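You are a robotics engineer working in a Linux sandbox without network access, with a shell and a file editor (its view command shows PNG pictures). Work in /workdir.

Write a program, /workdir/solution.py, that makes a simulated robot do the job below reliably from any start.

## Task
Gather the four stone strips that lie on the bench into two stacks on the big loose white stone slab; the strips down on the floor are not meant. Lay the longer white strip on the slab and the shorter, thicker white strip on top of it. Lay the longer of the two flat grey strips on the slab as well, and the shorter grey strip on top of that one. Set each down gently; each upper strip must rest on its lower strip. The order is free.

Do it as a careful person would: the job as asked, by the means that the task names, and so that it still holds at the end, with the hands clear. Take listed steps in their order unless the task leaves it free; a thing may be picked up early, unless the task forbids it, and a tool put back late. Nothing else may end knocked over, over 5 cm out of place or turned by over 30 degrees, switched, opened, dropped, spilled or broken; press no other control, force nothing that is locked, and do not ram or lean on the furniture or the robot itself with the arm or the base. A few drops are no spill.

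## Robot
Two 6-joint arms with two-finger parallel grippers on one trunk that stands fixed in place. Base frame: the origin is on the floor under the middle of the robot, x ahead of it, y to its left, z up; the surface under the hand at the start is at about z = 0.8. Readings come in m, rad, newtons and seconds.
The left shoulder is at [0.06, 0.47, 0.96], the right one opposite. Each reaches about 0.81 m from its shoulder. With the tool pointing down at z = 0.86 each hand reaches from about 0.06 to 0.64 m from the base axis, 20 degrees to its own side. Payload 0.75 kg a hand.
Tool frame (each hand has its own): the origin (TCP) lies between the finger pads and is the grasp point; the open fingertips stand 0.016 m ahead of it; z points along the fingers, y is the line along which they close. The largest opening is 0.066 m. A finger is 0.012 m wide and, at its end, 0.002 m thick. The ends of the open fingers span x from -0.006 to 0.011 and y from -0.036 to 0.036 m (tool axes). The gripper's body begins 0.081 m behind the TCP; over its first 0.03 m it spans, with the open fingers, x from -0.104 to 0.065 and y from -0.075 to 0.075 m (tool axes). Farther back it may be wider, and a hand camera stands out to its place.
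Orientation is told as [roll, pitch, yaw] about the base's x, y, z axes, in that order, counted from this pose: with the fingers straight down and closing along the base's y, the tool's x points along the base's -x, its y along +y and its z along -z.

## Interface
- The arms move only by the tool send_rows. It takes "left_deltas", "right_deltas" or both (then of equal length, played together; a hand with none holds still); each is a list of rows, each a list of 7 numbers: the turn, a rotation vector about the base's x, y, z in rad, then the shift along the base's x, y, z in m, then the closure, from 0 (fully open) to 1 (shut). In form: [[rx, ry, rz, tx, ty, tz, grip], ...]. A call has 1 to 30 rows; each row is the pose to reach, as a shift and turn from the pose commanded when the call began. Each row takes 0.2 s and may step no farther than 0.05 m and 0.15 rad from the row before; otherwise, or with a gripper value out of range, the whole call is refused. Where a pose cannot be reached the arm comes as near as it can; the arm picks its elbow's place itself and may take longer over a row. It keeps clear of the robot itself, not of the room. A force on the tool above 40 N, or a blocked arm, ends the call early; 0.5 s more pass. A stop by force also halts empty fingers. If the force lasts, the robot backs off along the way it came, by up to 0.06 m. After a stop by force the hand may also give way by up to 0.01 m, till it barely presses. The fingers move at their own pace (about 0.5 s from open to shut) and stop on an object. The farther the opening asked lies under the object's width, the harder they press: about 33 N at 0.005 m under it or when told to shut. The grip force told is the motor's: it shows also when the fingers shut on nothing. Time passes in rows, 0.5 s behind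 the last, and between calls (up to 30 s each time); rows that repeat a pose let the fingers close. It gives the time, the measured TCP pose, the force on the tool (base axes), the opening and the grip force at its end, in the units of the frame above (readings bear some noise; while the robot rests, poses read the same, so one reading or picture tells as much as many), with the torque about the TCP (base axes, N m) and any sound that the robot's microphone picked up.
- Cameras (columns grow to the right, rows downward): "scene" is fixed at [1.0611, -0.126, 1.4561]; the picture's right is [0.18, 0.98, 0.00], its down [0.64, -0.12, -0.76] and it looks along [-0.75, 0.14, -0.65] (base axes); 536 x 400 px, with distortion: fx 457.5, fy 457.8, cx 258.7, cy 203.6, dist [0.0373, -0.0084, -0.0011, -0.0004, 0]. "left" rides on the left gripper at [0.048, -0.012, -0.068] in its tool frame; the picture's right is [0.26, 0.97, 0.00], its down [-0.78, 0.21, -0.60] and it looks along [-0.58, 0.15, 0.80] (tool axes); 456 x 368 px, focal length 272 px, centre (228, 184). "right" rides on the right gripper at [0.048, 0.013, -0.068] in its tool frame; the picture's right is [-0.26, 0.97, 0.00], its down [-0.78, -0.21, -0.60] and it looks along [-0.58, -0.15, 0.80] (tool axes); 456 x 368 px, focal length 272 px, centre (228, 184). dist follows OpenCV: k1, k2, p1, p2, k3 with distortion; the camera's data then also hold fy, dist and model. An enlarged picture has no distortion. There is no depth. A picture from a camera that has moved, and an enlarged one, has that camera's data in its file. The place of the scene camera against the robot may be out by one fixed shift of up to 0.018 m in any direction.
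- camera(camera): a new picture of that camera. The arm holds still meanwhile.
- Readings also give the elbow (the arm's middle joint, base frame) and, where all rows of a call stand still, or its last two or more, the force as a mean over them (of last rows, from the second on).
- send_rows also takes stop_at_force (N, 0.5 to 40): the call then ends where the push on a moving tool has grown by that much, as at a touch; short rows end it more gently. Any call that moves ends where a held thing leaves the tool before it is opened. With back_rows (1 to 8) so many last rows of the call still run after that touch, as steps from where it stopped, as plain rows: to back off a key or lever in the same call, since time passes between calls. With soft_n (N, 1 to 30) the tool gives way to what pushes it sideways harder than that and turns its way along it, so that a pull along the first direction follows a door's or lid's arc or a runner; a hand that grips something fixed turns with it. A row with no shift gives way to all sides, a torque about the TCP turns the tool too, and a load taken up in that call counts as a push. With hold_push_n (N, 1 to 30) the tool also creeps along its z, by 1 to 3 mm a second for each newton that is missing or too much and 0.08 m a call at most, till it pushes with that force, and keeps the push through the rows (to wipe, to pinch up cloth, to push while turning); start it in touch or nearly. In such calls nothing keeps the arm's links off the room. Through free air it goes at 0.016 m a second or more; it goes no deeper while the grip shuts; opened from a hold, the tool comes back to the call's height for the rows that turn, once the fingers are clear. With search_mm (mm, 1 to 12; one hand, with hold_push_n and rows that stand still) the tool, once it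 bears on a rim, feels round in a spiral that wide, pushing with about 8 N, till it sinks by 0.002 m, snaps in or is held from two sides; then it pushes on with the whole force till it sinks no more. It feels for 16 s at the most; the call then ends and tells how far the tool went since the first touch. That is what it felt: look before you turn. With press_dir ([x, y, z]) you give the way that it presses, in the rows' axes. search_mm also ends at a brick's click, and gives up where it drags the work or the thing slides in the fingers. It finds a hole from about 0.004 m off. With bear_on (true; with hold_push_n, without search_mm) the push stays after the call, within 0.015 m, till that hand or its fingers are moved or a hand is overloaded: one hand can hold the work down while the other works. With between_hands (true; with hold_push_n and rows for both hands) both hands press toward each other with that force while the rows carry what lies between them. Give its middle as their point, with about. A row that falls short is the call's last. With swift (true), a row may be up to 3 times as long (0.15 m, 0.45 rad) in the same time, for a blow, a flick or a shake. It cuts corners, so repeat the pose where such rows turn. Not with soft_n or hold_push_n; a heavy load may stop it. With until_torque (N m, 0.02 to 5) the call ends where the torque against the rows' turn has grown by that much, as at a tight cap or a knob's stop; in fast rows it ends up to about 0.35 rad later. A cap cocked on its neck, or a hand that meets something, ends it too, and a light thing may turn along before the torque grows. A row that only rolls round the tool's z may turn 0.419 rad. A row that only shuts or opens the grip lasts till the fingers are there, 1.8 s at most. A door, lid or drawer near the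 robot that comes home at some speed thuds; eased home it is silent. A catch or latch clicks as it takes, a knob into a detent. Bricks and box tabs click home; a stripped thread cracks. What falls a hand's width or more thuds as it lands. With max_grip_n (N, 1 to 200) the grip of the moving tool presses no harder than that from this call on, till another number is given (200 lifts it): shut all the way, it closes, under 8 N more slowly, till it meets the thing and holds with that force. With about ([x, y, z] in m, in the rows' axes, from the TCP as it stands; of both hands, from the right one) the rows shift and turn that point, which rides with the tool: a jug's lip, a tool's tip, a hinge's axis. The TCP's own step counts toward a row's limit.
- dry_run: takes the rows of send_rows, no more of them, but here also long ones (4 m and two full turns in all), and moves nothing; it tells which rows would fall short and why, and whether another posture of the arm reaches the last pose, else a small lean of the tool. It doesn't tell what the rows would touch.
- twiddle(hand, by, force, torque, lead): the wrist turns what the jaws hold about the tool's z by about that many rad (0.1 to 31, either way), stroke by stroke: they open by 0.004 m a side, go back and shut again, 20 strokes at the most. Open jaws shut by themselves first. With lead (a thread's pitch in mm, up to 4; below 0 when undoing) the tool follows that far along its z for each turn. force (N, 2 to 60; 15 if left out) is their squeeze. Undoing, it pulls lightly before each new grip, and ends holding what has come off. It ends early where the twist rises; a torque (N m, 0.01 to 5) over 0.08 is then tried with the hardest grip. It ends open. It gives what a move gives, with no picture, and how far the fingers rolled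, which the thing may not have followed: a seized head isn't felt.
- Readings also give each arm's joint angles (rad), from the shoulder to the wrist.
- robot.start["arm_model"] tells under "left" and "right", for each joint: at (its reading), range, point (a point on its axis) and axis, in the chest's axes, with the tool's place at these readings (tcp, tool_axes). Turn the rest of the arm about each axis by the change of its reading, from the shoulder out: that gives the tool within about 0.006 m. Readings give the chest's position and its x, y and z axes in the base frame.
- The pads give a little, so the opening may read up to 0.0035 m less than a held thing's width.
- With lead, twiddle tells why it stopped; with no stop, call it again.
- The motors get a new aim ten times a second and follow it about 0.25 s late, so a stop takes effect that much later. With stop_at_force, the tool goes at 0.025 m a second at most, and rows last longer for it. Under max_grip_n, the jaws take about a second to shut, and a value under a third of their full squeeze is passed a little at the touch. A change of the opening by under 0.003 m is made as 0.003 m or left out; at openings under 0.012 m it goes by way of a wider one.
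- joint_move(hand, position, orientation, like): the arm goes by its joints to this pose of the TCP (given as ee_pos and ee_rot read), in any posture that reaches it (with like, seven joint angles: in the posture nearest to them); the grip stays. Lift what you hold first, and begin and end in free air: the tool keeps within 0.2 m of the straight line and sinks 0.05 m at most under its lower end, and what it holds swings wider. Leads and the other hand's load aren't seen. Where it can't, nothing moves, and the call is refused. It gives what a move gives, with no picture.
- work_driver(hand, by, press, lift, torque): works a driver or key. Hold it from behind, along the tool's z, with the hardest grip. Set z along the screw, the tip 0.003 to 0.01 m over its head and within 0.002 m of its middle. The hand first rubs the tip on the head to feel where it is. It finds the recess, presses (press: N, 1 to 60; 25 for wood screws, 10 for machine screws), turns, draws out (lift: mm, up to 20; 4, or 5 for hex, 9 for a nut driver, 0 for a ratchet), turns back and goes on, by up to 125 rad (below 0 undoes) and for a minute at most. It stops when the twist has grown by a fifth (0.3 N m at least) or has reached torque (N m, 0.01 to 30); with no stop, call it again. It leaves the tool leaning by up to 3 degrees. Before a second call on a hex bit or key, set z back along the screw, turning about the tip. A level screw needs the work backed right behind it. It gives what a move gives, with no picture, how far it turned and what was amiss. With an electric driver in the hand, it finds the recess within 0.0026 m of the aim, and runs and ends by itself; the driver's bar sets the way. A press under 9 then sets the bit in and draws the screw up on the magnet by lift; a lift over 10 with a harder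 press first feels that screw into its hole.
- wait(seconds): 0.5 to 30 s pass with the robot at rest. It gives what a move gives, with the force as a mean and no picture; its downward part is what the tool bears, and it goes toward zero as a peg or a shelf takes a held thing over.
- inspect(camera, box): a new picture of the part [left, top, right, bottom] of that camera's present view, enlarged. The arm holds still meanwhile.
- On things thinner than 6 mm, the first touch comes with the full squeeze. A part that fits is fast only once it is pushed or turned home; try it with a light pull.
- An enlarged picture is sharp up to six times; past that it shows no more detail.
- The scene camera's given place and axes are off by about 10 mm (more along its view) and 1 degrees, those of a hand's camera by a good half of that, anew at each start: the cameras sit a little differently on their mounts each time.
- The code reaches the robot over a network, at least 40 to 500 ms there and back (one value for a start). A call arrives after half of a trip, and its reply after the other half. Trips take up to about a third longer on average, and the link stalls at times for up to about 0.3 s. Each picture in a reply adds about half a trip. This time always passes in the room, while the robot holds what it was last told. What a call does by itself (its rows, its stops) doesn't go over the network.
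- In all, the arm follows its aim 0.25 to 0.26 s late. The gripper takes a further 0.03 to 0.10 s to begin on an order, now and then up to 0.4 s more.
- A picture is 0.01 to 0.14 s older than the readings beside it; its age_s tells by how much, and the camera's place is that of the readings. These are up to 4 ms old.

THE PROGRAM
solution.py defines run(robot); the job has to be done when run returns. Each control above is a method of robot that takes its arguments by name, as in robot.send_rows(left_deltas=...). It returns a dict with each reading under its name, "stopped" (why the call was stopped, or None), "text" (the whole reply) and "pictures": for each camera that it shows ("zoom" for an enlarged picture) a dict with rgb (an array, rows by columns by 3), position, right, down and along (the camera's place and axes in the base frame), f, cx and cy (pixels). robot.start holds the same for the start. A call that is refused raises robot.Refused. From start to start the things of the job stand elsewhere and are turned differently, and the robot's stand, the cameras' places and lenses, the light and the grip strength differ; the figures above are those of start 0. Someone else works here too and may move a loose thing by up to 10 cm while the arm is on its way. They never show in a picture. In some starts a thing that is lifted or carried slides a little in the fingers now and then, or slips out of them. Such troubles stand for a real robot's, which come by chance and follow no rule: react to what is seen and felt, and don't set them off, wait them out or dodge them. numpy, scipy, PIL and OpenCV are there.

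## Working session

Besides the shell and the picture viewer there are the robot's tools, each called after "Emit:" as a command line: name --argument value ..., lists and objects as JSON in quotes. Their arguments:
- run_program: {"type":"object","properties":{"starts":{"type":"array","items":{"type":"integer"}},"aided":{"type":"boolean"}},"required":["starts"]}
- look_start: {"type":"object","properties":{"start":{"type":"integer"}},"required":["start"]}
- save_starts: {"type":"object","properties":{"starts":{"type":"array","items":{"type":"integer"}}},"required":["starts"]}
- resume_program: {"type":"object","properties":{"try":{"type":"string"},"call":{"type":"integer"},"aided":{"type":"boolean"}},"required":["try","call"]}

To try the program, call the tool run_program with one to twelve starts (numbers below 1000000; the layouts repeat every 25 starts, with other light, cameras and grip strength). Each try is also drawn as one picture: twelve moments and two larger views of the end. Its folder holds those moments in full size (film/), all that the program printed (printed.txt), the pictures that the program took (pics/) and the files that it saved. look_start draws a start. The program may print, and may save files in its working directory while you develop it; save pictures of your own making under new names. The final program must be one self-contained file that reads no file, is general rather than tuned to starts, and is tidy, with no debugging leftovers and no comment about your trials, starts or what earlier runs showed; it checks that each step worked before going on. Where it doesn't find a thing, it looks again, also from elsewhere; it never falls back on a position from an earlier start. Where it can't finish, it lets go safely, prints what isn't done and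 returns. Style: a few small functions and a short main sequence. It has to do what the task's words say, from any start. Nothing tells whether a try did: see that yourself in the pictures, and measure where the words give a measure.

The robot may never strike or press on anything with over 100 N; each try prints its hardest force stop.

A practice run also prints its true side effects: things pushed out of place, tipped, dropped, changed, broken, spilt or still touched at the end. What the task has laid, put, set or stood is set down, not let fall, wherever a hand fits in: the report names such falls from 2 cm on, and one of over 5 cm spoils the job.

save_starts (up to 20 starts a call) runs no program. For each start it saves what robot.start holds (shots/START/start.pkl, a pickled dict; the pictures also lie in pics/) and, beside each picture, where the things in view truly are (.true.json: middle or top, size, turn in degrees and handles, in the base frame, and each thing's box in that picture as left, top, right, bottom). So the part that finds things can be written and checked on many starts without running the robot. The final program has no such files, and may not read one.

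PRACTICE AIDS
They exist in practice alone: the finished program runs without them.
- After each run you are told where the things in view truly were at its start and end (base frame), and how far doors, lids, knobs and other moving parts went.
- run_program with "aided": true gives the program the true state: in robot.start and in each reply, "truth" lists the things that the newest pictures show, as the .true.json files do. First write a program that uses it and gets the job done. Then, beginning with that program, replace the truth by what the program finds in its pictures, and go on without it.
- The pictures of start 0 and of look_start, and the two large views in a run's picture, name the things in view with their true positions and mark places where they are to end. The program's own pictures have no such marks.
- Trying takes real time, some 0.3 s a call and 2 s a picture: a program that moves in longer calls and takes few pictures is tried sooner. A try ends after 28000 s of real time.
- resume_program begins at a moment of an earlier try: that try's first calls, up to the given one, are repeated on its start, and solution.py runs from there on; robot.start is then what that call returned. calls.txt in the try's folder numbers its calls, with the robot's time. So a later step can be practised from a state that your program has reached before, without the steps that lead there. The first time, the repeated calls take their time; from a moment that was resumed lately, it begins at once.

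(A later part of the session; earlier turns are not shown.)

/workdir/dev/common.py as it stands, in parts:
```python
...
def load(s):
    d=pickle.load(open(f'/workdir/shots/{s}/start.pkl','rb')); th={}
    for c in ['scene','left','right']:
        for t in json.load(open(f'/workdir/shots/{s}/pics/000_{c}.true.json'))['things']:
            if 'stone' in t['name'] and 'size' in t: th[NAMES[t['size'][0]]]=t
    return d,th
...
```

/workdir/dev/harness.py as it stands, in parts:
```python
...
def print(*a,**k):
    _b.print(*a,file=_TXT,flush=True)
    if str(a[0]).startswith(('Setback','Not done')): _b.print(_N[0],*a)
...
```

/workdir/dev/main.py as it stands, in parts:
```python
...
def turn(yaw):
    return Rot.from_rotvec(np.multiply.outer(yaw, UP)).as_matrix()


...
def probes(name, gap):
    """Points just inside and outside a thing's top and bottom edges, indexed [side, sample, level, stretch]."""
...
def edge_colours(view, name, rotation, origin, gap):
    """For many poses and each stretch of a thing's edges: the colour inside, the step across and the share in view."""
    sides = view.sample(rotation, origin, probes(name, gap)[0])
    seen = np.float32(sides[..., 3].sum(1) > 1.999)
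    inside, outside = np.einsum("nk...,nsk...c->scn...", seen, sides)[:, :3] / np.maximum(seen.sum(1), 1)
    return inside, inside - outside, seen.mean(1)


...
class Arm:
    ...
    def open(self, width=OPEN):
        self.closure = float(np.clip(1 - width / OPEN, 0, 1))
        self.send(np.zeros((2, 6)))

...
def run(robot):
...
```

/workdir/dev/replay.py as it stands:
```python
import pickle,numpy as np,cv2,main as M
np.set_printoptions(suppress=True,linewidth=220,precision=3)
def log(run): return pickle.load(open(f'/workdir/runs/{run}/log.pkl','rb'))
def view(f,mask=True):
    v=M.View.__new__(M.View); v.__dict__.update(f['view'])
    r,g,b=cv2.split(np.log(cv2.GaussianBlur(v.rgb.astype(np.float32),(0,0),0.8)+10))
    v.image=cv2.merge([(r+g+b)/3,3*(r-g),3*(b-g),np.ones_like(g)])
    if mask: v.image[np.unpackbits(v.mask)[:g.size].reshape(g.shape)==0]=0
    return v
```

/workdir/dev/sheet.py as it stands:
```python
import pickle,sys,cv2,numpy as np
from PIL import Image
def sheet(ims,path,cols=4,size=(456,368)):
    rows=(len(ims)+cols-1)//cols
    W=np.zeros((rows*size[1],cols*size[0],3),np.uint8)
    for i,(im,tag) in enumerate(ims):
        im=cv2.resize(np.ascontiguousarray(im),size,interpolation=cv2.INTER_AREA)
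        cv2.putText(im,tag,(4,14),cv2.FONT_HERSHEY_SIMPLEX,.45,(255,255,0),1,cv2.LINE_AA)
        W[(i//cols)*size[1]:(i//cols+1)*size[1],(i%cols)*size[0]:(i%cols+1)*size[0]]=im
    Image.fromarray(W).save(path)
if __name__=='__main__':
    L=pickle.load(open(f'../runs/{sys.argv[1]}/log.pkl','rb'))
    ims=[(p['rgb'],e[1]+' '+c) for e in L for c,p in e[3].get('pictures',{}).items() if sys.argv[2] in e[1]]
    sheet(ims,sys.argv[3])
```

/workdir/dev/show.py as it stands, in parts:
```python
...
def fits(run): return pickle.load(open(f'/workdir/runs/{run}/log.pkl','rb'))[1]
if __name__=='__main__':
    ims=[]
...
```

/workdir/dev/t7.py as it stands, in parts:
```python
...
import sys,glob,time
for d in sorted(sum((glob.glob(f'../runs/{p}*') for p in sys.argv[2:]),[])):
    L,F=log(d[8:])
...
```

```bash
cd /workdir/dev; python score.py 010; grep -v "^ *[0-9]* \(left\|right\)" ../runs/010_start15/log.txt | sed -n '/PICK short white/,$p' | cut -c1-170 | head -120
```

```text
010_start11 grey: along    1 across   1 dz  12 skew   0 | white: along   -6 across  -0 dz  25 skew   0 | Fz max 30.6 | probe shifts [1. 0.]
010_start12 grey: along   -8 across  -2 dz  12 skew   0 | white: along   -6 across   3 dz  25 skew   0 | Fz max 17.4 | probe shifts [4. 1. 0.]
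010_start14 grey: along    7 across  -1 dz  12 skew  -1 | white: along   -1 across   1 dz  25 skew   0 | Fz max 21.5 | probe shifts [1. 2.]
010_start15 grey: along  -12 across  -0 dz  12 skew   0 | white: along    8 across   2 dz  25 skew  -1 | Fz max 23.6 | probe shifts [1. 5. 0.]
010_start17 grey: along    6 across  -2 dz  12 skew   0 | white: along    1 across   1 dz  25 skew   0 | Fz max 20.4 | probe shifts [1. 1.]
010_start18 grey: along   -0 across  -1 dz  12 skew  -1 | white: along   13 across   1 dz  25 skew   0 | Fz max 21.4 | probe shifts [1. 0.]
010_start9 grey: along   -2 across   1 dz  12 skew   1 | white: along   -1 across   1 dz  25 skew   0 | Fz max 18.7 | probe shifts [3. 1. 1.]
=== PICK short white
   fit#76 pick.overview.locate ['short white'] [0.454  0.3893 0.8   ] yaw -1.1 score 0.50/1.00 tilt [-0.7 -1. ] 0.2s
   fit#77 pick.hover.locate ['short white'] [0.4523 0.404  0.8   ] yaw -0.9 score 0.29/0.64 tilt [-2.3 -1.3] 0.2s
   UNMOVED short white True call 191
   fit#78 pick.hover.locate ['short white'] [0.453  0.4045 0.8   ] yaw -0.6 score 0.32/0.64 tilt [-1.1 -1.2] 0.1s
   UNMOVED short white True call 195
      TRUTH short white [0.457, 0.409, 0.815] 179.0 tilt 1 [0.8, 0.83]
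    grip Grip(name='short white', lean=np.float64(0.0), hang=np.float64(0.002200199999583319)) offset [-0.0201 -0.03    0.    ] mount [-0.0003  0.0039  0.0051]
      TRUTH short white [0.458, 0.405, 0.851] 178.0 tilt 6 [0.833, 0.868]
      TRUTH short white [0.449, 0.363, 0.856] 178.0 tilt 6 [0.838, 0.874]
      TRUTH short white [0.445, 0.322, 0.858] 179.0 tilt 7 [0.837, 0.878]
      TRUTH short white [0.441, 0.28, 0.881] -173.0 tilt 8 [0.855, 0.906]
      TRUTH short white [0.433, 0.236, 0.881] -166.0 tilt 9 [0.853, 0.91]
      TRUTH short white [0.425, 0.196, 0.877] -158.0 tilt 9 [0.846, 0.908]
      TRUTH short white [0.418, 0.153, 0.878] -151.0 tilt 10 [0.844, 0.912]
   UNMOVED long white False call 213
      TRUTH short white [0.423, 0.198, 0.874] -151.0 tilt 9 [0.843, 0.905]
      TRUTH short white [0.433, 0.243, 0.878] -152.0 tilt 9 [0.848, 0.909]
      TRUTH short white [0.435, 0.283, 0.86] -159.0 tilt 8 [0.833, 0.886]
      TRUTH short white [0.443, 0.325, 0.859] -167.0 tilt 7 [0.835, 0.882]
      TRUTH short white [0.451, 0.368, 0.859] -174.0 tilt 6 [0.838, 0.879]
      TRUTH short white [0.457, 0.41, 0.857] 179.0 tilt 6 [0.84, 0.874]
Setback: the place for the short white strip has changed.
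      TRUTH short white [0.458, 0.41, 0.851] 179.0 tilt 6 [0.833, 0.868]
      TRUTH short white [0.457, 0.41, 0.84] 179.0 tilt 6 [0.823, 0.857]
      TRUTH short white [0.456, 0.41, 0.828] 178.0 tilt 5 [0.811, 0.845]
      TRUTH short white [0.458, 0.409, 0.822] 178.0 tilt 5 [0.805, 0.84]
      TRUTH short white [0.456, 0.409, 0.817] 178.0 tilt 5 [0.8, 0.833]
      TRUTH short white [0.459, 0.407, 0.815] 178.0 tilt 0 [0.8, 0.83]
236 SURVEY {'slab': [0.39], 'long white': [0.32, 0.06, 0.34], 'short white': [0.12, 0.07, 0.43]} checked {'short grey'}
      short grey   [0.3957 0.0567 0.827 ] 29.1 truth [0.374, 0.054, 0.833] -151.0 tilt 0
      long grey    [0.3957 0.0567 0.815 ] 29.1 truth [0.384, 0.06, 0.821] 29.0 tilt 0
      slab         [0.4444 0.1151 0.8   ] 177.3 truth [0.432, 0.117, 0.807] 178.0 tilt 0
      long white   [0.4321 0.1561 0.815 ] 29.2 truth [0.419, 0.157, 0.825] -150.0 tilt 0
      short white  [0.4758 0.4123 0.8   ] -1.9 truth [0.459, 0.407, 0.815] 178.0 tilt 0
=== PICK short white
   fit#86 pick.overview.locate ['short white'] [0.4551 0.3798 0.8   ] yaw -2.3 score 0.49/1.00 tilt [ 0.1 -0.7] 0.2s
   fit#87 pick.hover.locate ['short white'] [0.4545 0.3968 0.8   ] yaw -1.9 score 0.29/0.66 tilt [-1.3 -1.3] 0.1s
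   UNMOVED short white True call 244
   fit#88 pick.hover.locate ['short white'] [0.4583 0.3972 0.8   ] yaw -1.8 score 0.32/0.66 tilt [ 0.4 -1. ] 0.1s
   UNMOVED short white True call 248
      TRUTH short white [0.459, 0.401, 0.815] 178.0 tilt 1 [0.8, 0.83]
    grip Grip(name='short white', lean=np.float64(0.0), hang=np.float64(0.002176544252233903)) offset [-0.0207 -0.0325  0.    ] mount [-0.0003  0.0039  0.0051]
      TRUTH short white [0.456, 0.399, 0.851] 178.0 tilt 6 [0.833, 0.869]
      TRUTH short white [0.447, 0.36, 0.855] 178.0 tilt 7 [0.838, 0.872]
      TRUTH short white [0.443, 0.318, 0.857] 178.0 tilt 7 [0.837, 0.876]
      TRUTH short white [0.436, 0.274, 0.879] -174.0 tilt 8 [0.855, 0.902]
      TRUTH short white [0.431, 0.237, 0.879] -167.0 tilt 9 [0.852, 0.906]
      TRUTH short white [0.421, 0.192, 0.877] -159.0 tilt 9 [0.847, 0.908]
      TRUTH short white [0.414, 0.15, 0.877] -151.0 tilt 10 [0.844, 0.91]
   UNMOVED long white False call 265
      TRUTH short white [0.419, 0.195, 0.875] -151.0 tilt 9 [0.844, 0.905]
      TRUTH short white [0.427, 0.237, 0.879] -151.0 tilt 8 [0.85, 0.908]
      TRUTH short white [0.435, 0.278, 0.862] -160.0 tilt 7 [0.837, 0.888]
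      TRUTH short white [0.445, 0.32, 0.854] -167.0 tilt 6 [0.832, 0.877]
      TRUTH short white [0.451, 0.36, 0.855] -175.0 tilt 6 [0.835, 0.875]
      TRUTH short white [0.455, 0.402, 0.855] 178.0 tilt 6 [0.837, 0.873]
Setback: the place for the short white strip has changed.
      TRUTH short white [0.454, 0.404, 0.846] 178.0 tilt 5 [0.828, 0.863]
      TRUTH short white [0.455, 0.402, 0.834] 177.0 tilt 6 [0.816, 0.852]
      TRUTH short white [0.454, 0.401, 0.824] 177.0 tilt 6 [0.805, 0.842]
      TRUTH short white [0.457, 0.401, 0.818] 177.0 tilt 5 [0.8, 0.836]
      TRUTH short white [0.457, 0.401, 0.815] 177.0 tilt 0 [0.8, 0.83]
287 SURVEY {'slab': [0.39], 'long white': [0.32, 0.06, 0.34], 'short white': [0.12, 0.1, 0.43]} checked {'short grey'}
      short grey   [0.3957 0.0567 0.827 ] 29.1 truth [0.374, 0.054, 0.833] -151.0 tilt 0
      long grey    [0.3957 0.0567 0.815 ] 29.1 truth [0.384, 0.06, 0.821] 29.0 tilt 0
      slab         [0.4443 0.1148 0.8   ] -182.6 truth [0.432, 0.117, 0.807] 178.0 tilt 0
      long white   [0.4326 0.1563 0.815 ] 29.5 truth [0.419, 0.157, 0.825] -150.0 tilt 0
      short white  [0.4742 0.4058 0.8   ] -3.4 truth [0.457, 0.401, 0.815] 177.0 tilt 0
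=== PICK short white
   fit#96 pick.overview.locate ['short white'] [0.4531 0.374  0.8   ] yaw -3.5 score 0.49/1.00 tilt [ 0.1 -1. ] 0.2s
   fit#97 pick.hover.locate ['short white'] [0.4555 0.3908 0.8   ] yaw -3.1 score 0.28/0.64 tilt [-1.6 -0.8] 0.2s
   UNMOVED short white True call 295
   fit#98 pick.hover.locate ['short white'] [0.4585 0.3913 0.8   ] yaw -3.1 score 0.32/0.66 tilt [-0.4 -1. ] 0.2s
   UNMOVED short white True call 299
      TRUTH short white [0.457, 0.396, 0.815] 177.0 tilt 1 [0.8, 0.831]
    grip Grip(name='short white', lean=np.float64(0.0), hang=np.float64(0.0024487228250633652)) offset [-0.0211 -0.0319  0.    ] mount [-0.0003  0.0039  0.0051]
      TRUTH short white [0.455, 0.394, 0.852] 177.0 tilt 6 [0.833, 0.87]
      TRUTH short white [0.447, 0.356, 0.857] 176.0 tilt 7 [0.841, 0.874]
      TRUTH short white [0.444, 0.314, 0.881] 177.0 tilt 7 [0.861, 0.901]
      TRUTH short white [0.437, 0.273, 0.881] -175.0 tilt 8 [0.857, 0.905]
      TRUTH short white [0.429, 0.23, 0.881] -167.0 tilt 9 [0.853, 0.909]
      TRUTH short white [0.421, 0.19, 0.877] -159.0 tilt 9 [0.847, 0.907]
      TRUTH short white [0.411, 0.148, 0.875] -151.0 tilt 10 [0.842, 0.908]
      TRUTH short white [0.415, 0.15, 0.875] -150.0 tilt 9 [0.843, 0.908]
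      TRUTH short white [0.412, 0.153, 0.866] -151.0 tilt 9 [0.835, 0.897]
      TRUTH short white [0.411, 0.154, 0.86] -151.0 tilt 7 [0.835, 0.885]
      TRUTH short white [0.412, 0.153, 0.853] -151.0 tilt 6 [0.835, 0.872]
      TRUTH short white [0.413, 0.151, 0.85] -151.0 tilt 0 [0.835, 0.865]
330 SURVEY {'slab': [0.31]} checked {'short grey'}
      short white  [0.4326 0.1563 0.835 ] 29.5 truth [0.413, 0.151, 0.85] -151.0 tilt 0
      long white   [0.4326 0.1563 0.815 ] 29.5 truth [0.419, 0.157, 0.825] -150.0 tilt 0
      short grey   [0.3957 0.0567 0.827 ] 29.1 truth [0.374, 0.054, 0.833] -151.0 tilt 0
      long grey    [0.3957 0.0567 0.815 ] 29.1 truth [0.384, 0.06, 0.821] 29.0 tilt 0
      slab         [0.4436 0.1187 0.8   ] -183.3 truth [0.432, 0.117, 0.807] 178.0 tilt 0
348 SURVEY {'slab': [0.3]} checked {'short white', 'short grey'}
      short white  [0.4326 0.1563 0.835 ] 29.5 truth [0.413, 0.151, 0.85] -151.0 tilt 0
      long white   [0.4326 0.1563 0.815 ] 29.5 truth [0.419, 0.157, 0.825] -150.0 tilt 0
      short grey   [0.3957 0.0567 0.827 ] 29.1 truth [0.374, 0.054, 0.833] -151.0 tilt 0
      long grey    [0.3957 0.0567 0.815 ] 29.1 truth [0.384, 0.06, 0.821] 29.0 tilt 0
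      slab         [0.4437 0.1184 0.8   ] -183.1 truth [0.432, 0.117, 0.807] 178.0 tilt 0
```

View /workdir/runs/010_start15/film.png

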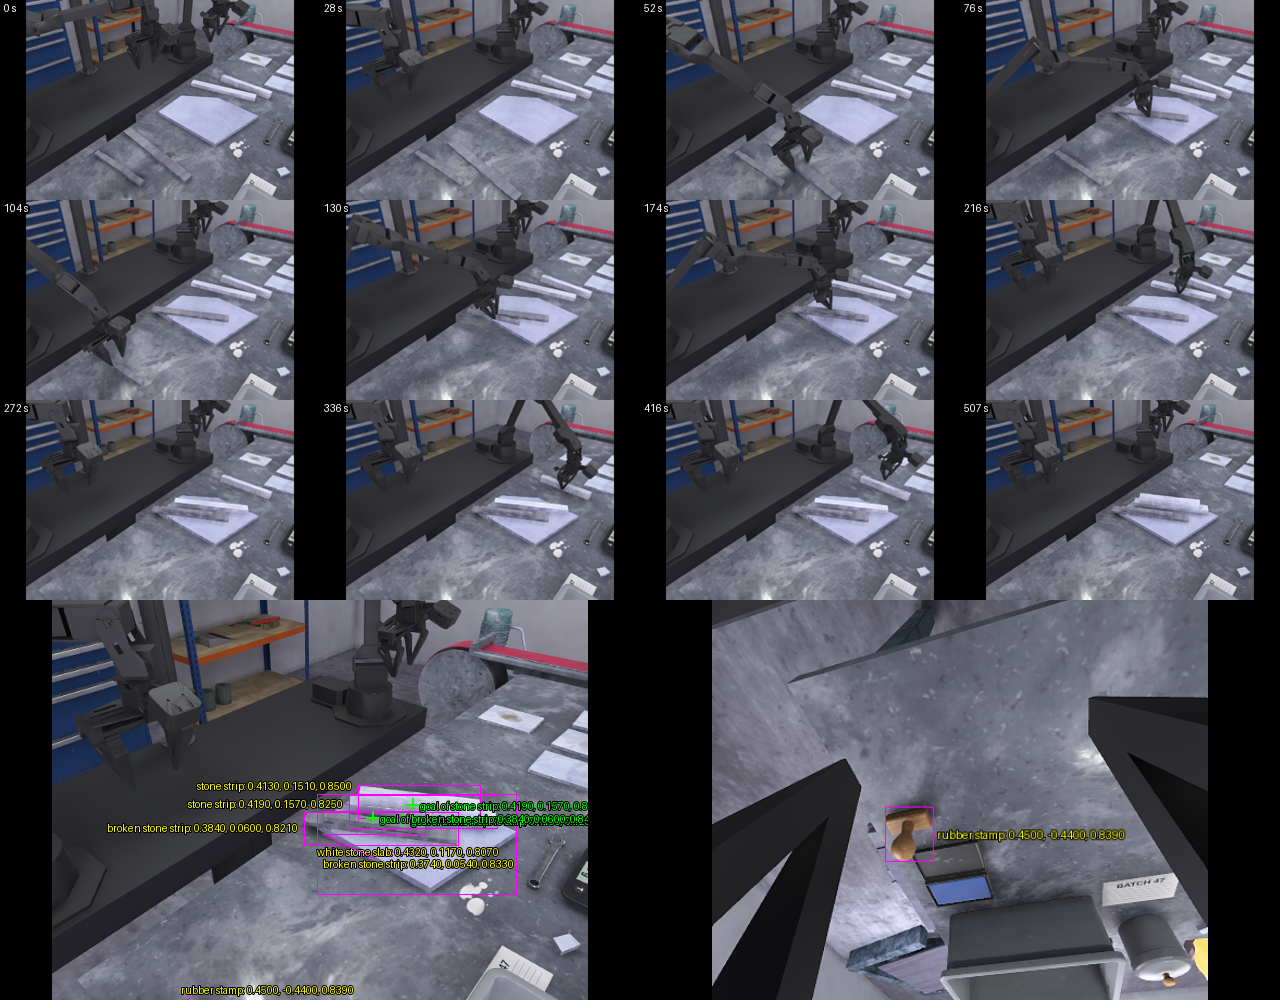

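```bash
cd /workdir/dev; python - <<'E'
from replay import *
from sheet import sheet
L,F=log('010_start15')
for i in list(range(194,214)):
    n,w,kw,r=L[i]
    if n=='send_rows': print(i+1,w,np.round(r['left_ee_pos'],4),np.degrees(r['left_ee_rot']).round(1),r['left_contact_force'],r['left_grip_width'],np.round(r['left_joint angles'],2))
ims=[]
for i,(n,w,kw,r) in enumerate(L):
    if n=='inspect' and i+1 in (183,184,185,186,213,265): ims.append((r['pictures']['zoom']['rgb'],f'{i+1} {w}'))
print([ (i+1,w) for i,(n,w,kw,r) in enumerate(L) if n=='inspect' and 170<i<215])
sheet(ims,'/tmp/a.png',3)
E
```

```text
196 pick.feel_down.move [0.455 0.406 0.86 ] [-0.2 -0.1 -0.5] [2.6, -1.6, 6.8] 0.0498 [0.16 0.32 0.   1.84 0.   0.98 0.15]
197 pick.feel_down.move [0.455 0.406 0.848] [ 0.1  0.  -0.5] [3.7, -0.2, 5.9] 0.0498 [ 0.16  0.34  0.    1.86 -0.    0.95  0.15]
198 pick.feel_down.move [0.454 0.405 0.836] [ 0.1  0.  -0.5] [3.2, -0.1, 5.4] 0.0498 [ 0.16  0.36  0.    1.86 -0.    0.91  0.16]
199 pick.feel_down.move [0.456 0.404 0.826] [ 0.1  0.  -0.7] [-5.0, 1.1, 4.8] 0.0498 [ 0.17  0.39  0.    1.87 -0.    0.89  0.15]
200 pick.feel_down.move [0.457 0.404 0.821] [ 0.1 -0.1 -0.8] [-1.5, 1.1, 4.9] 0.0498 [ 0.17  0.4   0.    1.87 -0.    0.87  0.15]
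201 pick.feel_down.move [0.455 0.404 0.818] [-0.2 -0.2 -0.8] [4.0, -2.1, 10.5] 0.0498 [0.16 0.4  0.   1.88 0.   0.86 0.14]
202 pick.feel_down.move [0.456 0.404 0.818] [-0.3 -0.2 -1.1] [-20.9, 2.1, 13.8] 0.0496 [0.16 0.4  0.   1.87 0.   0.86 0.14]
203 pick.feel_down.move [0.456 0.404 0.818] [-0.3 -0.1 -1.2] [-14.9, 1.6, 19.9] 0.0496 [0.16 0.4  0.   1.87 0.01 0.86 0.14]
204 pick.feel_down [0.456 0.404 0.818] [-0.3  0.  -1.2] [-15.3, 1.0, 5.6] 0.0498 [0.16 0.4  0.   1.87 0.   0.87 0.14]
205 pick.open [0.457 0.406 0.818] [ 0.  -0.1 -0.2] [-9.4, 1.4, 6.6] 0.0266 [0.16 0.4  0.   1.87 0.   0.86 0.15]
206 carry.go.move [0.457 0.402 0.855] [-0.1  0.7 -1.2] [-0.6, 1.6, -15.5] 0.0258 [0.17 0.34 0.   1.82 0.   0.99 0.14]
207 carry.go.move [0.447 0.358 0.861] [ 0.2  0.2 -1.2] [6.0, -0.9, -12.6] 0.0258 [ 0.28  0.33  0.    1.82 -0.    1.    0.26]
208 carry.go.move [0.442 0.316 0.862] [ 0.3 -0.3 -0.9] [-14.5, 7.2, -4.5] 0.0258 [ 0.39  0.35  0.    1.79 -0.01  1.    0.37]
209 carry.go.move [0.437 0.274 0.886] [ 0.3 -0.6  6.7] [-2.9, 1.8, -12.9] 0.0258 [ 0.48  0.34  0.    1.7  -0.01  1.09  0.61]
210 carry.go.move [0.427 0.229 0.886] [ 0.4 -0.4 13.8] [-14.7, 10.4, -5.7] 0.0258 [ 0.59  0.39  0.    1.63 -0.01  1.13  0.83]
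211 carry.go.move [0.419 0.188 0.883] [ 0.2 -0.3 21.3] [-14.7, 12.8, -6.0] 0.0258 [ 0.67  0.44  0.    1.55 -0.01  1.15  1.04]
212 carry.go.move [0.411 0.146 0.884] [ 0.3 -0.4 28.7] [-14.7, 13.5, -5.9] 0.0258 [ 0.75  0.51  0.    1.43 -0.01  1.2   1.25]
214 carry.go.move [0.412 0.144 0.884] [-0.3 -0.2 28.3] [12.8, -12.6, -5.6] 0.0258 [ 0.75  0.51  0.    1.43 -0.    1.2   1.24]
[(180, 'survey.scene_view'), (181, 'survey.scene_view'), (182, 'survey.scene_view'), (191, 'pick.hover.unmoved.scene_view'), (195, 'pick.hover.unmoved.scene_view'), (213, 'unmoved.scene_view')]
```

View /tmp/a.png

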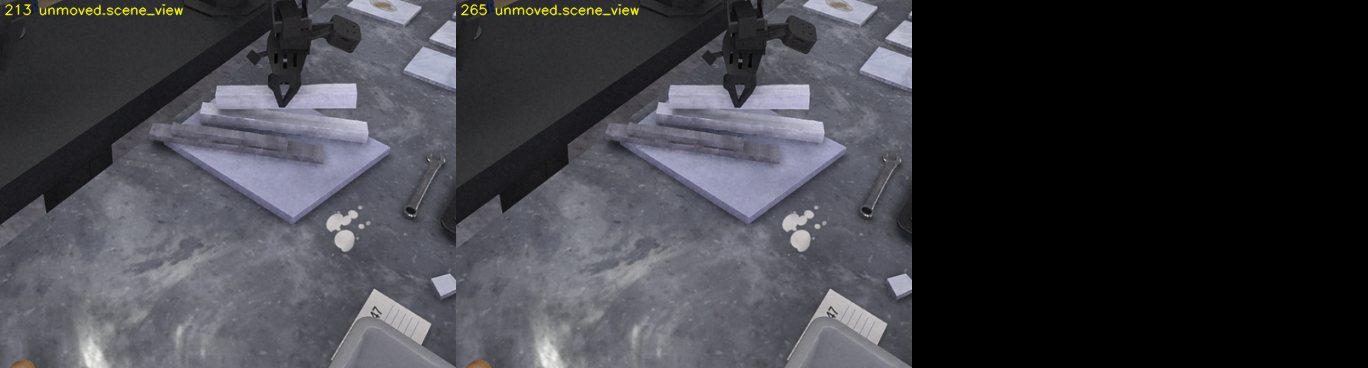

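```bash
cd /workdir/dev; ls ../shots | tr '\n' ' '; cat > t8.py <<'E'
from replay import *
import sys,glob,inspect
class Div(Exception): pass
class Fake:
    class Refused(Exception): pass
    def __init__(s,run):
        s.L=log(run)[0]; s.i=0; s.start=pickle.load(open(f"../shots/{run.split('start')[1]}/start.pkl",'rb'))
    def __getattr__(s,n):
        def f(**kw):
            if s.i>=len(s.L) or s.L[s.i][0]!=n: raise Div(s.i)
            s.i+=1; return s.L[s.i-1][3]
        return f
def ec(earlier,later,name,place):
    pose=M.turn(place.yaw)[None],place.foot[None]
    (_,a,sa),(_,b,sb)=(M.edge_colours(v,name,*pose,.004) for v in(earlier,later))
    sizes=np.linalg.norm([a-b,a,b],axis=1); w=(sa+sb==2)*M.probes(name,.004)[2]
    ch=w[sizes[0]>.5*(sizes[1]+sizes[2]+.15)].sum()
    who=sys._getframe(2).f_code.co_name
    if ch>.02: print('  ',R.i,who,name,f'changed {ch:.2f} of {w.sum():.2f} = {ch/max(w.sum(),1e-3):.2f}',ch>.12*w.sum()+.02)
    return ch>.12*w.sum()+.02
M.edges_changed=ec
if __name__=='__main__':
  for d in sorted(sum((glob.glob(f'../runs/{p}*') for p in sys.argv[1:]),[])):
    print(d[8:]); R=Fake(d[8:])
    try: M.run(R)
    except Div as e: print('   diverged at',e,'of',len(R.L))
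E
time python t8.py 010 009
```

```text
0 1 10 11 12 13 14 15 16 17 18 19 2 3 4 5 6 7 8 9 009_start3
Setback: the long grey strip has been moved.
   diverged at 35 of 235
009_start4
Setback: the long white strip slipped out of the fingers.
   183 hover short white changed 0.11 of 1.18 = 0.09 False
009_start5
009_start6
009_start7
   diverged at 59 of 215
009_start8
   37 lay slab changed 0.03 of 1.13 = 0.03 False
   diverged at 56 of 244
010_start11
   17 hover long grey changed 0.60 of 1.05 = 0.57 True
Setback: the long grey strip has been moved.
Setback: the short grey strip slipped out of the fingers.
010_start12
Setback: the long grey strip slipped out of the fingers.
   127 run short grey changed 0.44 of 2.00 = 0.22 True
010_start14
010_start15
Setback: the long grey strip has been moved.
   91 lay long grey changed 0.15 of 1.16 = 0.13 False
   135 hover long white changed 0.05 of 1.85 = 0.03 False
   165 run short grey changed 0.30 of 2.00 = 0.15 True
   213 lay long white changed 0.39 of 1.50 = 0.26 True
Setback: the place for the short white strip has changed.
   265 lay long white changed 0.39 of 1.61 = 0.25 True
Setback: the place for the short white strip has changed.
010_start17
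010_start18
   18 hover long grey changed 0.56 of 0.70 = 0.79 True
Setback: the long grey strip has been moved.
Setback: the long grey strip slipped out of the fingers.
Setback: the long grey strip slipped out of the fingers.
Setback: the short grey strip slipped out of the fingers.
010_start9
   110 run short grey changed 0.42 of 2.00 = 0.21 True
real	6m11.357s
user	11m54.536s
sys	0m1.083s
```

```bash
cd /workdir/dev; for s in 18 11 12; do echo == $s; grep -B9 -A3 "slipped" ../runs/010_start$s/log.txt | cut -c1-190; done
```

```text
== 18
   UNMOVED long grey True call 37
 38 right pick.feel_down               tip [ 0.4134 -0.2168  0.8239] yaw 3.6 err [-2.  5. -7.] [-3.  -0.1 -2.1] F [4.1 2.3 5.7] w 0.058 
 39 right pick.feel_down               tip [ 0.4134 -0.2181  0.8115] yaw 4.3 err [-7.  7.  4.] [-3.  -1.4 -2.8] F [-2.5 -0.9  5.2] w 0.058 
 40 right pick.feel_down               tip [ 0.4163 -0.2165  0.8059] yaw 3.9 err [ 4. -1. -1.] [-0.1  0.2 -1. ] F [-7.9 -5.2  4.9] w 0.058 
 41 right pick.feel_down               tip [ 0.4175 -0.2161  0.803 ] yaw 3.8 err [ 4. -1. -3.] [1.1 0.6 0.1] F [-9.1 -6.4  3.6] w 0.058 
 42 right pick.feel_down               tip [ 0.4177 -0.217   0.8012] yaw 4.0 err [ 5. -8.  1.] [ 1.2 -0.3  1.2] F [ 4.1  5.9 12. ] w 0.0579 
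 43 right pick.feel_down               tip [ 0.4178 -0.2168  0.8013] yaw 4.0 err [-0. -0. -0.] [0.1 0.2 3.1] F [-5.  -2.7 17.4] w 0.0582 
      TRUTH long grey [0.413, -0.215, 0.806] 5.0 tilt 0 [0.8, 0.812]
    grip Grip(name='long grey', lean=np.float64(0.17453292519943295), hang=np.float64(0.0013213501378946946)) offset [-0.0071  0.0039  0.    ] mount [0.001  0.0001 0.0046]
Setback: the long grey strip slipped out of the fingers.
 48 right withdraw.rise                tip [ 0.4085 -0.2145  0.9052] yaw 4.1 err [-6.  5.  2.] [ 1.3  0.5 -2.6] F [-1.3 -1.6 -9.1] w 0.02 
 50 right withdraw.go                  tip [ 0.2333 -0.2976  1.0385] yaw -0.2 err [ 14. -19.  -4.] [3.3 2.4 8.5] F [9.  7.  4.8] w 0.0659 
53 SURVEY {'slab': [0.5], 'long white': [0.5, 0.1, 0.53], 'short white': [0.17, 0.1, 0.46], 'long grey': [0.43, 0.44, 0.12], 'short grey': [0.4, 0.4, 0.15]} checked set()
--
 62 right pick.hover.go                tip [ 0.4161 -0.2177  0.8354] yaw 4.1 err [ 0. -5.  8.] [ 1.3  0.8 -1.6] F [ 0.4 -0.9 -7.8] w 0.0579 
   fit#46 pick.hover.locate ['long grey'] [ 0.4146 -0.2189  0.8   ] yaw 3.7 score 0.25/0.60 tilt [-0.5  0.5] 0.2s
   UNMOVED long grey True call 65
 66 right pick.feel_down               tip [ 0.4139 -0.2209  0.8222] yaw 3.8 err [-5.  3.  0.] [-1.8 -2.1 -4. ] F [-2.2 -0.5  5.3] w 0.0579 
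 67 right pick.feel_down               tip [ 0.4171 -0.2179  0.8121] yaw 3.4 err [ 9. -3. -4.] [ 1.4  0.9 -1.2] F [1.1 1.7 5.6] w 0.0579 
 68 right pick.feel_down               tip [ 0.414  -0.2194  0.8036] yaw 3.8 err [2. 2. 3.] [-1.7 -0.6 -3.7] F [2.6 1.3 5.9] w 0.0579 
 69 right pick.feel_down               tip [ 0.4148 -0.2182  0.8014] yaw 3.4 err [ 2.  2. -4.] [-0.9  0.6  0.8] F [-15.4 -10.2   8.9] w 0.0582 
 70 right pick.feel_down               tip [ 0.4155 -0.2178  0.8014] yaw 3.5 err [ 3. -1. -3.] [-0.1  1.   3. ] F [-11.4  -7.9  14.7] w 0.0582 
    grip Grip(name='long grey', lean=np.float64(0.17453292519943295), hang=np.float64(0.001421650362350868)) offset [-0.0067  0.0037  0.    ] mount [0.001  0.0001 0.0046]
Setback: the long grey strip slipped out of the fingers.
 75 right withdraw.rise                tip [ 0.4061 -0.2209  0.9053] yaw 3.4 err [ 0. -2.  2.] [ 0.4 -0.  -2.3] F [-0.2 -1.8 -9.4] w 0.02 
 77 right withdraw.go                  tip [ 0.2322 -0.2998  1.0356] yaw -0.2 err [  2. -12.  -4.] [2.2 0.2 5.6] F [7.5 5.4 3.7] w 0.0656 
80 SURVEY {'slab': [0.5], 'long white': [0.5, 0.1, 0.53], 'short white': [0.17, 0.1, 0.46], 'long grey': [0.43, 0.44, 0.12], 'short grey': [0.4, 0.4, 0.16]} checked set()
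--
134 right pick.hover.go                tip [ 0.3955 -0.2888  0.8379] yaw 0.6 err [ 5. -1. -5.] [1.5 0.8 0.9] F [11.9  5.9 -5.2] w 0.0436 
   fit#78 pick.hover.locate ['short grey'] [ 0.3951 -0.2898  0.8   ] yaw 0.8 score 0.28/0.64 tilt [-0.4  1.6] 0.1s
   UNMOVED short grey True call 137
138 right pick.feel_down               tip [ 0.3957 -0.289   0.8258] yaw 0.5 err [ 2.  2. -4.] [-1.   0.9 -2.1] F [0.1 0.9 4.8] w 0.0436 
139 right pick.feel_down               tip [ 0.3968 -0.2897  0.8139] yaw 0.7 err [-0.  6. -2.] [ 0.1  0.1 -1.9] F [2.3 3.2 5.2] w 0.0436 
140 right pick.feel_down               tip [ 0.3949 -0.2917  0.8058] yaw 0.5 err [-2.  7. -5.] [-1.8 -1.9 -2.6] F [1.7 1.3 6.7] w 0.0436 
141 right pick.feel_down               tip [ 0.3954 -0.291   0.8017] yaw 0.7 err [-7. -0. -4.] [-1.3 -1.2 -1.1] F [-1.1 -0.9  8.7] w 0.0437 
142 right pick.feel_down               tip [ 0.3957 -0.2906  0.8016] yaw 0.7 err [-4. -1. -3.] [-1.1 -0.8  2.9] F [-7.2 -1.1 19.9] w 0.0443 
    grip Grip(name='short grey', lean=np.float64(0.2617993877991494), hang=np.float64(0.00156904894016352)) offset [-0.0076  0.0038  0.    ] mount [0.001  0.0001 0.0046]
Setback: the short grey strip slipped out of the fingers.
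147 right withdraw.rise                tip [ 0.3854 -0.2885  0.9037] yaw 0.7 err [-0.  4.  3.] [ 1.   0.9 -0.5] F [-0.8 -1.3 -9.4] w 0.02 
149 right withdraw.go                  tip [ 0.2337 -0.2973  1.0347] yaw -0.3 err [  3. -21.  -5.] [3.7 2.7 4.7] F [ 1.7 -0.9 -8.3] w 0.0659 
152 SURVEY {'slab': [0.48], 'long white': [0.5, 0.1, 0.53], 'short white': [0.18, 0.1, 0.46], 'long grey': [0.37, 0.12, 0.12], 'short grey': [0.4, 0.41, 0.16]} checked set()
== 11
   UNMOVED short grey True call 68
 69 right pick.feel_down               tip [ 0.3313 -0.4143  0.825 ] yaw 72.5 err [-6.  4. -7.] [-3.2 -1.9 -1.8] F [ 1.4 -1.3  7.2] w 0.0437 
 70 right pick.feel_down               tip [ 0.3351 -0.4113  0.8155] yaw 72.6 err [ 3. -3. -5.] [0.5 1.1 0.5] F [1.6 1.4 6.1] w 0.0437 
 71 right pick.feel_down               tip [ 0.33   -0.4131  0.8065] yaw 73.3 err [ 1. 10.  7.] [-4.6 -0.7 -2.8] F [-2.5  0.5  5.2] w 0.0437 
 72 right pick.feel_down               tip [ 0.334  -0.4136  0.8028] yaw 72.7 err [-3.  2. -3.] [-0.6 -1.2 -0.7] F [-9.5 -2.2  4. ] w 0.0437 
 73 right pick.feel_down               tip [ 0.3362 -0.413   0.8003] yaw 72.9 err [-1. -5. -0.] [ 1.6 -0.6  0.5] F [-7.3 -3.5  5.8] w 0.0437 
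 74 right pick.feel_down               tip [ 0.3365 -0.4131  0.8001] yaw 73.1 err [-3. -9.  4.] [ 1.9 -0.7  2.8] F [ 7.4 -1.6 24.4] w 0.0437 
    grip Grip(name='short grey', lean=np.float64(0.0), hang=np.float64(0.0003006479956260133)) offset [0.0037 0.0296 0.    ] mount [0.0003 0.0012 0.0025]
      TRUTH short grey [0.335, -0.418, 0.806] -105.0 tilt 0 [0.8, 0.812]
Setback: the short grey strip slipped out of the fingers.
 79 right withdraw.rise                tip [ 0.3391 -0.4126  0.9061] yaw 72.9 err [0. 1. 0.] [ 0.7  0.4 -0.1] F [ 1.3  0.2 -8.5] w 0.02 
 81 right withdraw.go                  tip [ 0.2331 -0.3005  1.0317] yaw 0.1 err [-25.  -4.   2.] [ 3.1 -0.5  1.7] F [ 2.   0.1 -8.7] w 0.066 
84 SURVEY {'slab': [0.48], 'long white': [0.53, 0.09, 0.53], 'short white': [0.13, 0.1, 0.47], 'long grey': [0.41, 0.42, 0.14], 'short grey': [0.13, 0.35, 0.14]} checked set()
== 12
 18 right pick.feel_down               tip [ 0.3843 -0.2258  0.8224] yaw 13.3 err [ 6. -6. -0.] [ 0.9 -0.2 -1.3] F [-8.2 -6.4  2.6] w 0.058 
 19 right pick.feel_down               tip [ 0.3835 -0.225   0.8122] yaw 13.5 err [ 4. -1.  4.] [ 0.2  0.5 -1.2] F [2.  0.1 5.6] w 0.058 
 20 right pick.feel_down               tip [ 0.3834 -0.2253  0.8067] yaw 13.5 err [ 5. -3.  4.] [ 0.1  0.2 -0.6] F [2.8 2.1 6.4] w 0.058 
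 21 right pick.feel_down               tip [ 0.3829 -0.2263  0.8026] yaw 12.9 err [-5. -1. -6.] [-0.4 -0.7 -1.1] F [-6.2 -5.9  4.3] w 0.058 
 22 right pick.feel_down               tip [ 0.3852 -0.2234  0.8   ] yaw 13.3 err [ 4. -8. -0.] [1.9 2.1 0.4] F [-4.  -3.3  6.9] w 0.0581 
 23 right pick.feel_down               tip [ 0.3854 -0.2236  0.7999] yaw 13.3 err [ 9. -7.  0.] [2.1 1.9 2.9] F [ 3.7  5.8 13.3] w 0.0578 
      TRUTH long grey [0.378, -0.232, 0.806] -168.0 tilt 0 [0.8, 0.812]
    grip Grip(name='long grey', lean=np.float64(0.0), hang=np.float64(7.978415869436262e-05)) offset [-0.0093 -0.0085  0.    ] mount [-0.0052  0.003   0.0023]
      TRUTH long grey [0.376, -0.226, 0.806] -168.0 tilt 0 [0.8, 0.812]
Setback: the long grey strip slipped out of the fingers.
 28 right withdraw.rise                tip [ 0.3834 -0.2187  0.9037] yaw 13.3 err [-3.  2.  2.] [ 0.3  0.6 -3.1] F [ -1.   -0.6 -10.3] w 0.02 
 30 right withdraw.go                  tip [ 0.231  -0.2979  1.0354] yaw 0.2 err [  0. -14.   3.] [1.  2.1 5.4] F [8.5 6.5 4.7] w 0.066 
33 SURVEY {'slab': [0.48], 'long white': [0.46, 0.11, 0.48], 'short white': [0.43, 0.12, 0.45], 'long grey': [0.37, 0.37, 0.11], 'short grey': [0.14, 0.47, 0.12]} checked set()
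```

```bash
cd /workdir/dev; python - <<'E'
from replay import *
import glob
for d in sorted(glob.glob('../runs/010*')+glob.glob('../runs/009*')):
    L,F=log(d[8:])
    for i,(n,w,kw,r) in enumerate(L):
        if w=='pick.open':
            s='left' if 'left_deltas' in kw else 'right'; r2=L[i+1][3]
            print(d[8:],i+1,s,'w',r[s+'_grip_width'],'F',r[s+'_grasp_force'],r[s+'_contact_force'],'z',round(r[s+'_ee_pos'][2],4),'pitch',round(np.degrees(r[s+'_ee_rot'][1])),'| w',r2[s+'_grip_width'],'F',r2[s+'_grasp_force'],'z',round(r2[s+'_ee_pos'][2],4),r2['stopped'] or '', 'SLIP' if r2[s+'_grip_width']<.012 else '')
L,F=log('010_start18'); print(L[45][3]['text'])
E
```

```text
009_start3 38 right w 0.0337 F 33.2 [12.4, 10.0, 13.0] z 0.8173 pitch 0 | w 0.0337 F 33.1 z 0.8529  
009_start3 83 right w 0.0194 F 33.0 [-4.7, -2.4, 4.0] z 0.8176 pitch 0 | w 0.0194 F 32.7 z 0.8564  
009_start3 145 left w 0.0338 F 33.0 [-1.7, 2.1, 4.5] z 0.8169 pitch 0 | w 0.0338 F 32.9 z 0.8504  
009_start3 186 left w 0.0257 F 33.0 [-5.6, 0.1, 6.1] z 0.817 pitch -5 | w 0.0257 F 33.2 z 0.8536  
009_start4 32 right w 0.0335 F 33.1 [-3.6, -2.5, 3.2] z 0.8166 pitch 0 | w 0.0335 F 32.9 z 0.8584  
009_start4 71 right w 0.0192 F 33.4 [-6.9, -2.8, 3.2] z 0.8162 pitch 0 | w 0.0192 F 33.2 z 0.8588  
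009_start4 129 left w 0.0338 F 32.7 [-1.3, 2.0, 7.2] z 0.8146 pitch 0 | w 0.0 F 25.6 z 0.8601 stopped in row 6 (left hand): the held thing left the tool; the commanded pose is now the measured one SLIP
009_start4 154 left w 0.0337 F 32.7 [-10.9, 9.6, -0.2] z 0.8149 pitch 0 | w 0.0337 F 33.0 z 0.8547  
009_start4 191 left w 0.0257 F 32.6 [-10.3, 2.7, 15.7] z 0.8158 pitch 0 | w 0.0257 F 32.8 z 0.8528  
009_start5 31 right w 0.0336 F 32.7 [-11.6, -6.0, 4.0] z 0.8169 pitch 0 | w 0.0336 F 32.9 z 0.8556  
009_start5 74 right w 0.0192 F 33.0 [3.3, 2.3, 5.9] z 0.8165 pitch 0 | w 0.0192 F 32.6 z 0.8523  
009_start5 130 left w 0.0336 F 33.2 [-3.4, 1.4, 5.3] z 0.8165 pitch 0 | w 0.0336 F 32.9 z 0.8504  
009_start5 170 left w 0.0255 F 32.5 [-7.4, 0.5, 4.6] z 0.8161 pitch 0 | w 0.0255 F 33.1 z 0.8562  
009_start6 31 right w 0.0338 F 24.9 [-2.5, -2.0, 3.1] z 0.8168 pitch -5 | w 0.0338 F 25.6 z 0.8563  
009_start6 70 right w 0.0194 F 25.1 [3.1, 2.8, 9.8] z 0.817 pitch -10 | w 0.0194 F 24.9 z 0.8559  
009_start6 123 left w 0.0338 F 24.9 [-4.1, 0.8, 5.0] z 0.8171 pitch 0 | w 0.0338 F 24.8 z 0.8544  
009_start6 162 left w 0.0259 F 25.1 [3.9, -2.1, 5.9] z 0.8167 pitch -1 | w 0.0259 F 24.6 z 0.8567  
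009_start7 30 right w 0.034 F 19.9 [-3.5, -2.7, 7.3] z 0.8156 pitch 0 | w 0.034 F 19.8 z 0.8508  
009_start7 73 right w 0.0196 F 19.9 [-4.9, -3.2, 12.3] z 0.8157 pitch 0 | w 0.0196 F 19.8 z 0.8585  
009_start7 138 left w 0.0338 F 19.9 [3.7, -0.1, 8.3] z 0.8163 pitch 0 | w 0.0338 F 20.6 z 0.8579  
009_start7 177 left w 0.0258 F 20.0 [-9.1, -3.4, 9.3] z 0.8163 pitch 0 | w 0.0258 F 19.9 z 0.8571  
009_start8 30 right w 0.0338 F 33.0 [1.9, 2.6, 7.0] z 0.8169 pitch -5 | w 0.0334 F 32.4 z 0.8517  
009_start8 64 right w 0.0 F 25.3 [-2.7, -2.5, 2.2] z 0.8292 pitch -10 | w 0.0201 F 0.1 z 0.8292  
009_start8 90 right w 0.0194 F 33.1 [-3.7, -3.8, 10.2] z 0.8171 pitch -10 | w 0.0194 F 33.2 z 0.8609  
009_start8 156 left w 0.0338 F 33.0 [-2.3, 1.8, 8.6] z 0.8158 pitch 0 | w 0.0338 F 32.8 z 0.8472  
009_start8 203 left w 0.0258 F 33.0 [-1.3, 0.8, 5.7] z 0.8159 pitch 0 | w 0.0258 F 33.1 z 0.8469  
010_start11 40 right w 0.0338 F 29.3 [0.3, 0.0, 8.2] z 0.8161 pitch 0 | w 0.0338 F 29.4 z 0.8555  
010_start11 76 right w 0.0195 F 29.2 [4.0, 1.9, 7.9] z 0.8159 pitch 0 | w 0.0 F 20.2 z 0.8622 stopped in row 5 (right hand): the held thing left the tool; the commanded pose is now the measured one SLIP
010_start11 100 right w 0.0195 F 29.0 [-6.8, -1.7, 5.4] z 0.8166 pitch 0 | w 0.0195 F 28.8 z 0.8589  
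010_start11 160 left w 0.0341 F 28.9 [-1.0, 2.7, 7.0] z 0.8173 pitch -10 | w 0.0338 F 28.9 z 0.8531  
010_start11 198 left w 0.0257 F 28.9 [-3.7, -0.2, 7.4] z 0.8174 pitch -15 | w 0.0257 F 27.9 z 0.8621  
010_start12 25 right w 0.0336 F 33.0 [5.6, 1.7, 6.7] z 0.8158 pitch 0 | w 0.0 F 26.1 z 0.8628 stopped in row 6 (right hand): the held thing left the tool; the commanded pose is now the measured one SLIP
010_start12 48 right w 0.0337 F 33.1 [-13.7, -8.6, 1.5] z 0.8153 pitch 0 | w 0.0336 F 33.3 z 0.8584  
010_start12 85 right w 0.0193 F 32.3 [-2.2, -0.6, 4.3] z 0.8161 pitch 0 | w 0.0193 F 33.2 z 0.8593  
010_start12 161 left w 0.0337 F 33.5 [5.0, -3.3, 7.3] z 0.8176 pitch 0 | w 0.0337 F 33.7 z 0.8569  
010_start12 201 left w 0.0257 F 32.4 [6.3, -1.8, 6.6] z 0.8175 pitch -5 | w 0.0257 F 33.3 z 0.8498  
010_start14 30 right w 0.0335 F 33.1 [-3.1, 0.4, 8.0] z 0.816 pitch 0 | w 0.0335 F 33.3 z 0.8573  
010_start14 69 right w 0.0192 F 32.6 [5.0, -1.1, 11.0] z 0.816 pitch 0 | w 0.0192 F 32.7 z 0.8601  
010_start14 128 left w 0.0338 F 33.0 [9.1, -6.2, 11.7] z 0.8174 pitch -10 | w 0.0338 F 33.0 z 0.851  
010_start14 169 left w 0.0257 F 33.3 [1.0, 2.7, 6.3] z 0.8186 pitch -20 | w 0.0257 F 33.0 z 0.8572  
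010_start15 38 right w 0.0336 F 32.8 [2.4, 3.7, 8.5] z 0.8186 pitch -20 | w 0.0336 F 33.0 z 0.853  
010_start15 79 right w 0.0193 F 32.5 [-1.0, -3.0, 3.0] z 0.8187 pitch -25 | w 0.0193 F 32.8 z 0.8651  
010_start15 146 left w 0.035 F 33.0 [-3.7, 2.2, 8.3] z 0.8187 pitch 0 | w 0.0342 F 32.8 z 0.876  
010_start15 205 left w 0.0266 F 32.5 [-9.4, 1.4, 6.6] z 0.818 pitch 0 | w 0.0258 F 32.8 z 0.8548  
010_start15 257 left w 0.0266 F 33.4 [-2.5, 0.4, 5.6] z 0.8179 pitch 0 | w 0.0258 F 33.4 z 0.8552  
010_start15 308 left w 0.0266 F 33.0 [4.3, -0.2, 5.1] z 0.8176 pitch -1 | w 0.0258 F 30.9 z 0.8551  
010_start17 26 right w 0.0339 F 21.0 [-10.5, -7.0, 2.1] z 0.8166 pitch 0 | w 0.0339 F 21.4 z 0.8538  
010_start17 63 right w 0.0195 F 20.9 [-8.1, -3.0, 0.0] z 0.8182 pitch -5 | w 0.0195 F 20.8 z 0.8606  
010_start17 122 left w 0.0339 F 20.5 [-10.2, 7.0, 2.0] z 0.8179 pitch -5 | w 0.0339 F 21.2 z 0.8557  
010_start17 161 left w 0.0259 F 21.5 [-9.1, 0.5, 4.4] z 0.8184 pitch -10 | w 0.0259 F 21.5 z 0.8586  
010_start18 45 right w 0.0337 F 33.1 [-4.3, -1.7, 6.3] z 0.8176 pitch -10 | w 0.0 F 25.7 z 0.865 stopped in row 6 (right hand): the held thing left the tool; the commanded pose is now the measured one SLIP
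010_start18 72 right w 0.0335 F 33.1 [-6.5, -4.9, 3.8] z 0.8177 pitch -10 | w 0.0 F 23.6 z 0.8648 stopped in row 6 (right hand): the held thing left the tool; the commanded pose is now the measured one SLIP
010_start18 101 right w 0.0335 F 32.3 [-5.4, -6.2, 4.0] z 0.8186 pitch -10 | w 0.0335 F 32.9 z 0.8601  
010_start18 144 right w 0.0192 F 33.4 [-4.6, -2.1, 5.2] z 0.8176 pitch -15 | w 0.0 F 24.7 z 0.8626 stopped in row 5 (right hand): the held thing left the tool; the commanded pose is now the measured one SLIP
010_start18 172 right w 0.0192 F 32.9 [0.9, -2.0, 6.9] z 0.8178 pitch -15 | w 0.0192 F 33.1 z 0.861  
010_start18 232 left w 0.0338 F 32.3 [-13.1, 7.7, 3.9] z 0.8164 pitch 0 | w 0.0337 F 32.9 z 0.8571  
010_start18 275 left w 0.0257 F 33.0 [-2.0, -0.2, 1.5] z 0.8169 pitch 0 | w 0.0257 F 33.4 z 0.8554  
010_start9 31 right w 0.0336 F 32.4 [8.6, 4.3, 9.6] z 0.816 pitch 0 | w 0.0336 F 33.1 z 0.8477  
010_start9 73 right w 0.0193 F 33.2 [-4.1, -4.1, 1.9] z 0.817 pitch 0 | w 0.0193 F 33.2 z 0.8584  
010_start9 148 left w 0.0338 F 33.1 [-13.7, 6.0, 1.2] z 0.8165 pitch 0 | w 0.0338 F 33.0 z 0.8525  
010_start9 191 left w 0.0256 F 32.6 [0.6, 1.0, 4.2] z 0.816 pitch 0 | w 0.0256 F 33.4 z 0.8553  
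t: 71.0
left_ee_pos: [0.2299, 0.3026, 1.0516]
left_ee_rot: [-0.014, -0.01, -0.004]
left_contact_force: [2.4, -0.5, 2.6]
left_moment: [0.23, 0.26, -0.02]
left_grip_width: 0.066
left_grasp_force: 0.1
left_joint angles: [0.775, -0.41, 0.0, 2.005, 0.003, 1.529, 0.77]
left_elbow: [0.0139, 0.515, 1.259]
right_ee_pos: [0.4178, -0.2142, 0.865]
right_ee_rot: [0.003, -0.176, 0.068]
right_contact_force: [-1.6, -2.1, 0.3]
right_moment: [0.03, -0.01, 0.01]
right_grip_width: 0.0
right_grasp_force: 25.7
right_joint angles: [0.663, 0.344, 0.0, 1.794, -0.126, 0.862, 0.67]
right_elbow: [0.184, -0.373, 1.2221]
right joints allow a turn about the tool's z of: [2.269, -3.665]
chest position: [-0.0002, -0.0001, 0.96]
chest axes: [[1.0, 0.0, 0.0], [0.0, 1.0, 0.0], [0.0, 0.0, 1.0]]
stopped in row 6 (right hand): the held thing left the tool; the commanded pose is now the measured one
```

```bash
cd /workdir/dev; python - <<'E'
from replay import *
import glob
for d in sorted(glob.glob('../runs/00[4-9]*')+glob.glob('../runs/01*')):
    L,F=log(d[8:])
    for i,e in enumerate(L):
        r=e[-1]
        if isinstance(r,dict) and r.get('stopped'):
            kw=e[-2]; s='left' if 'left_deltas' in kw else 'right'
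            print(d[8:],i+1,[x[1] for x in L[i-2:i+1]],np.round(r[s+'_ee_pos'],3),r['stopped'][:60])
E
```

```text
Traceback (most recent call last):
  File "<stdin>", line 4, in <module>
ValueError: too many values to unpack (expected 2)
```

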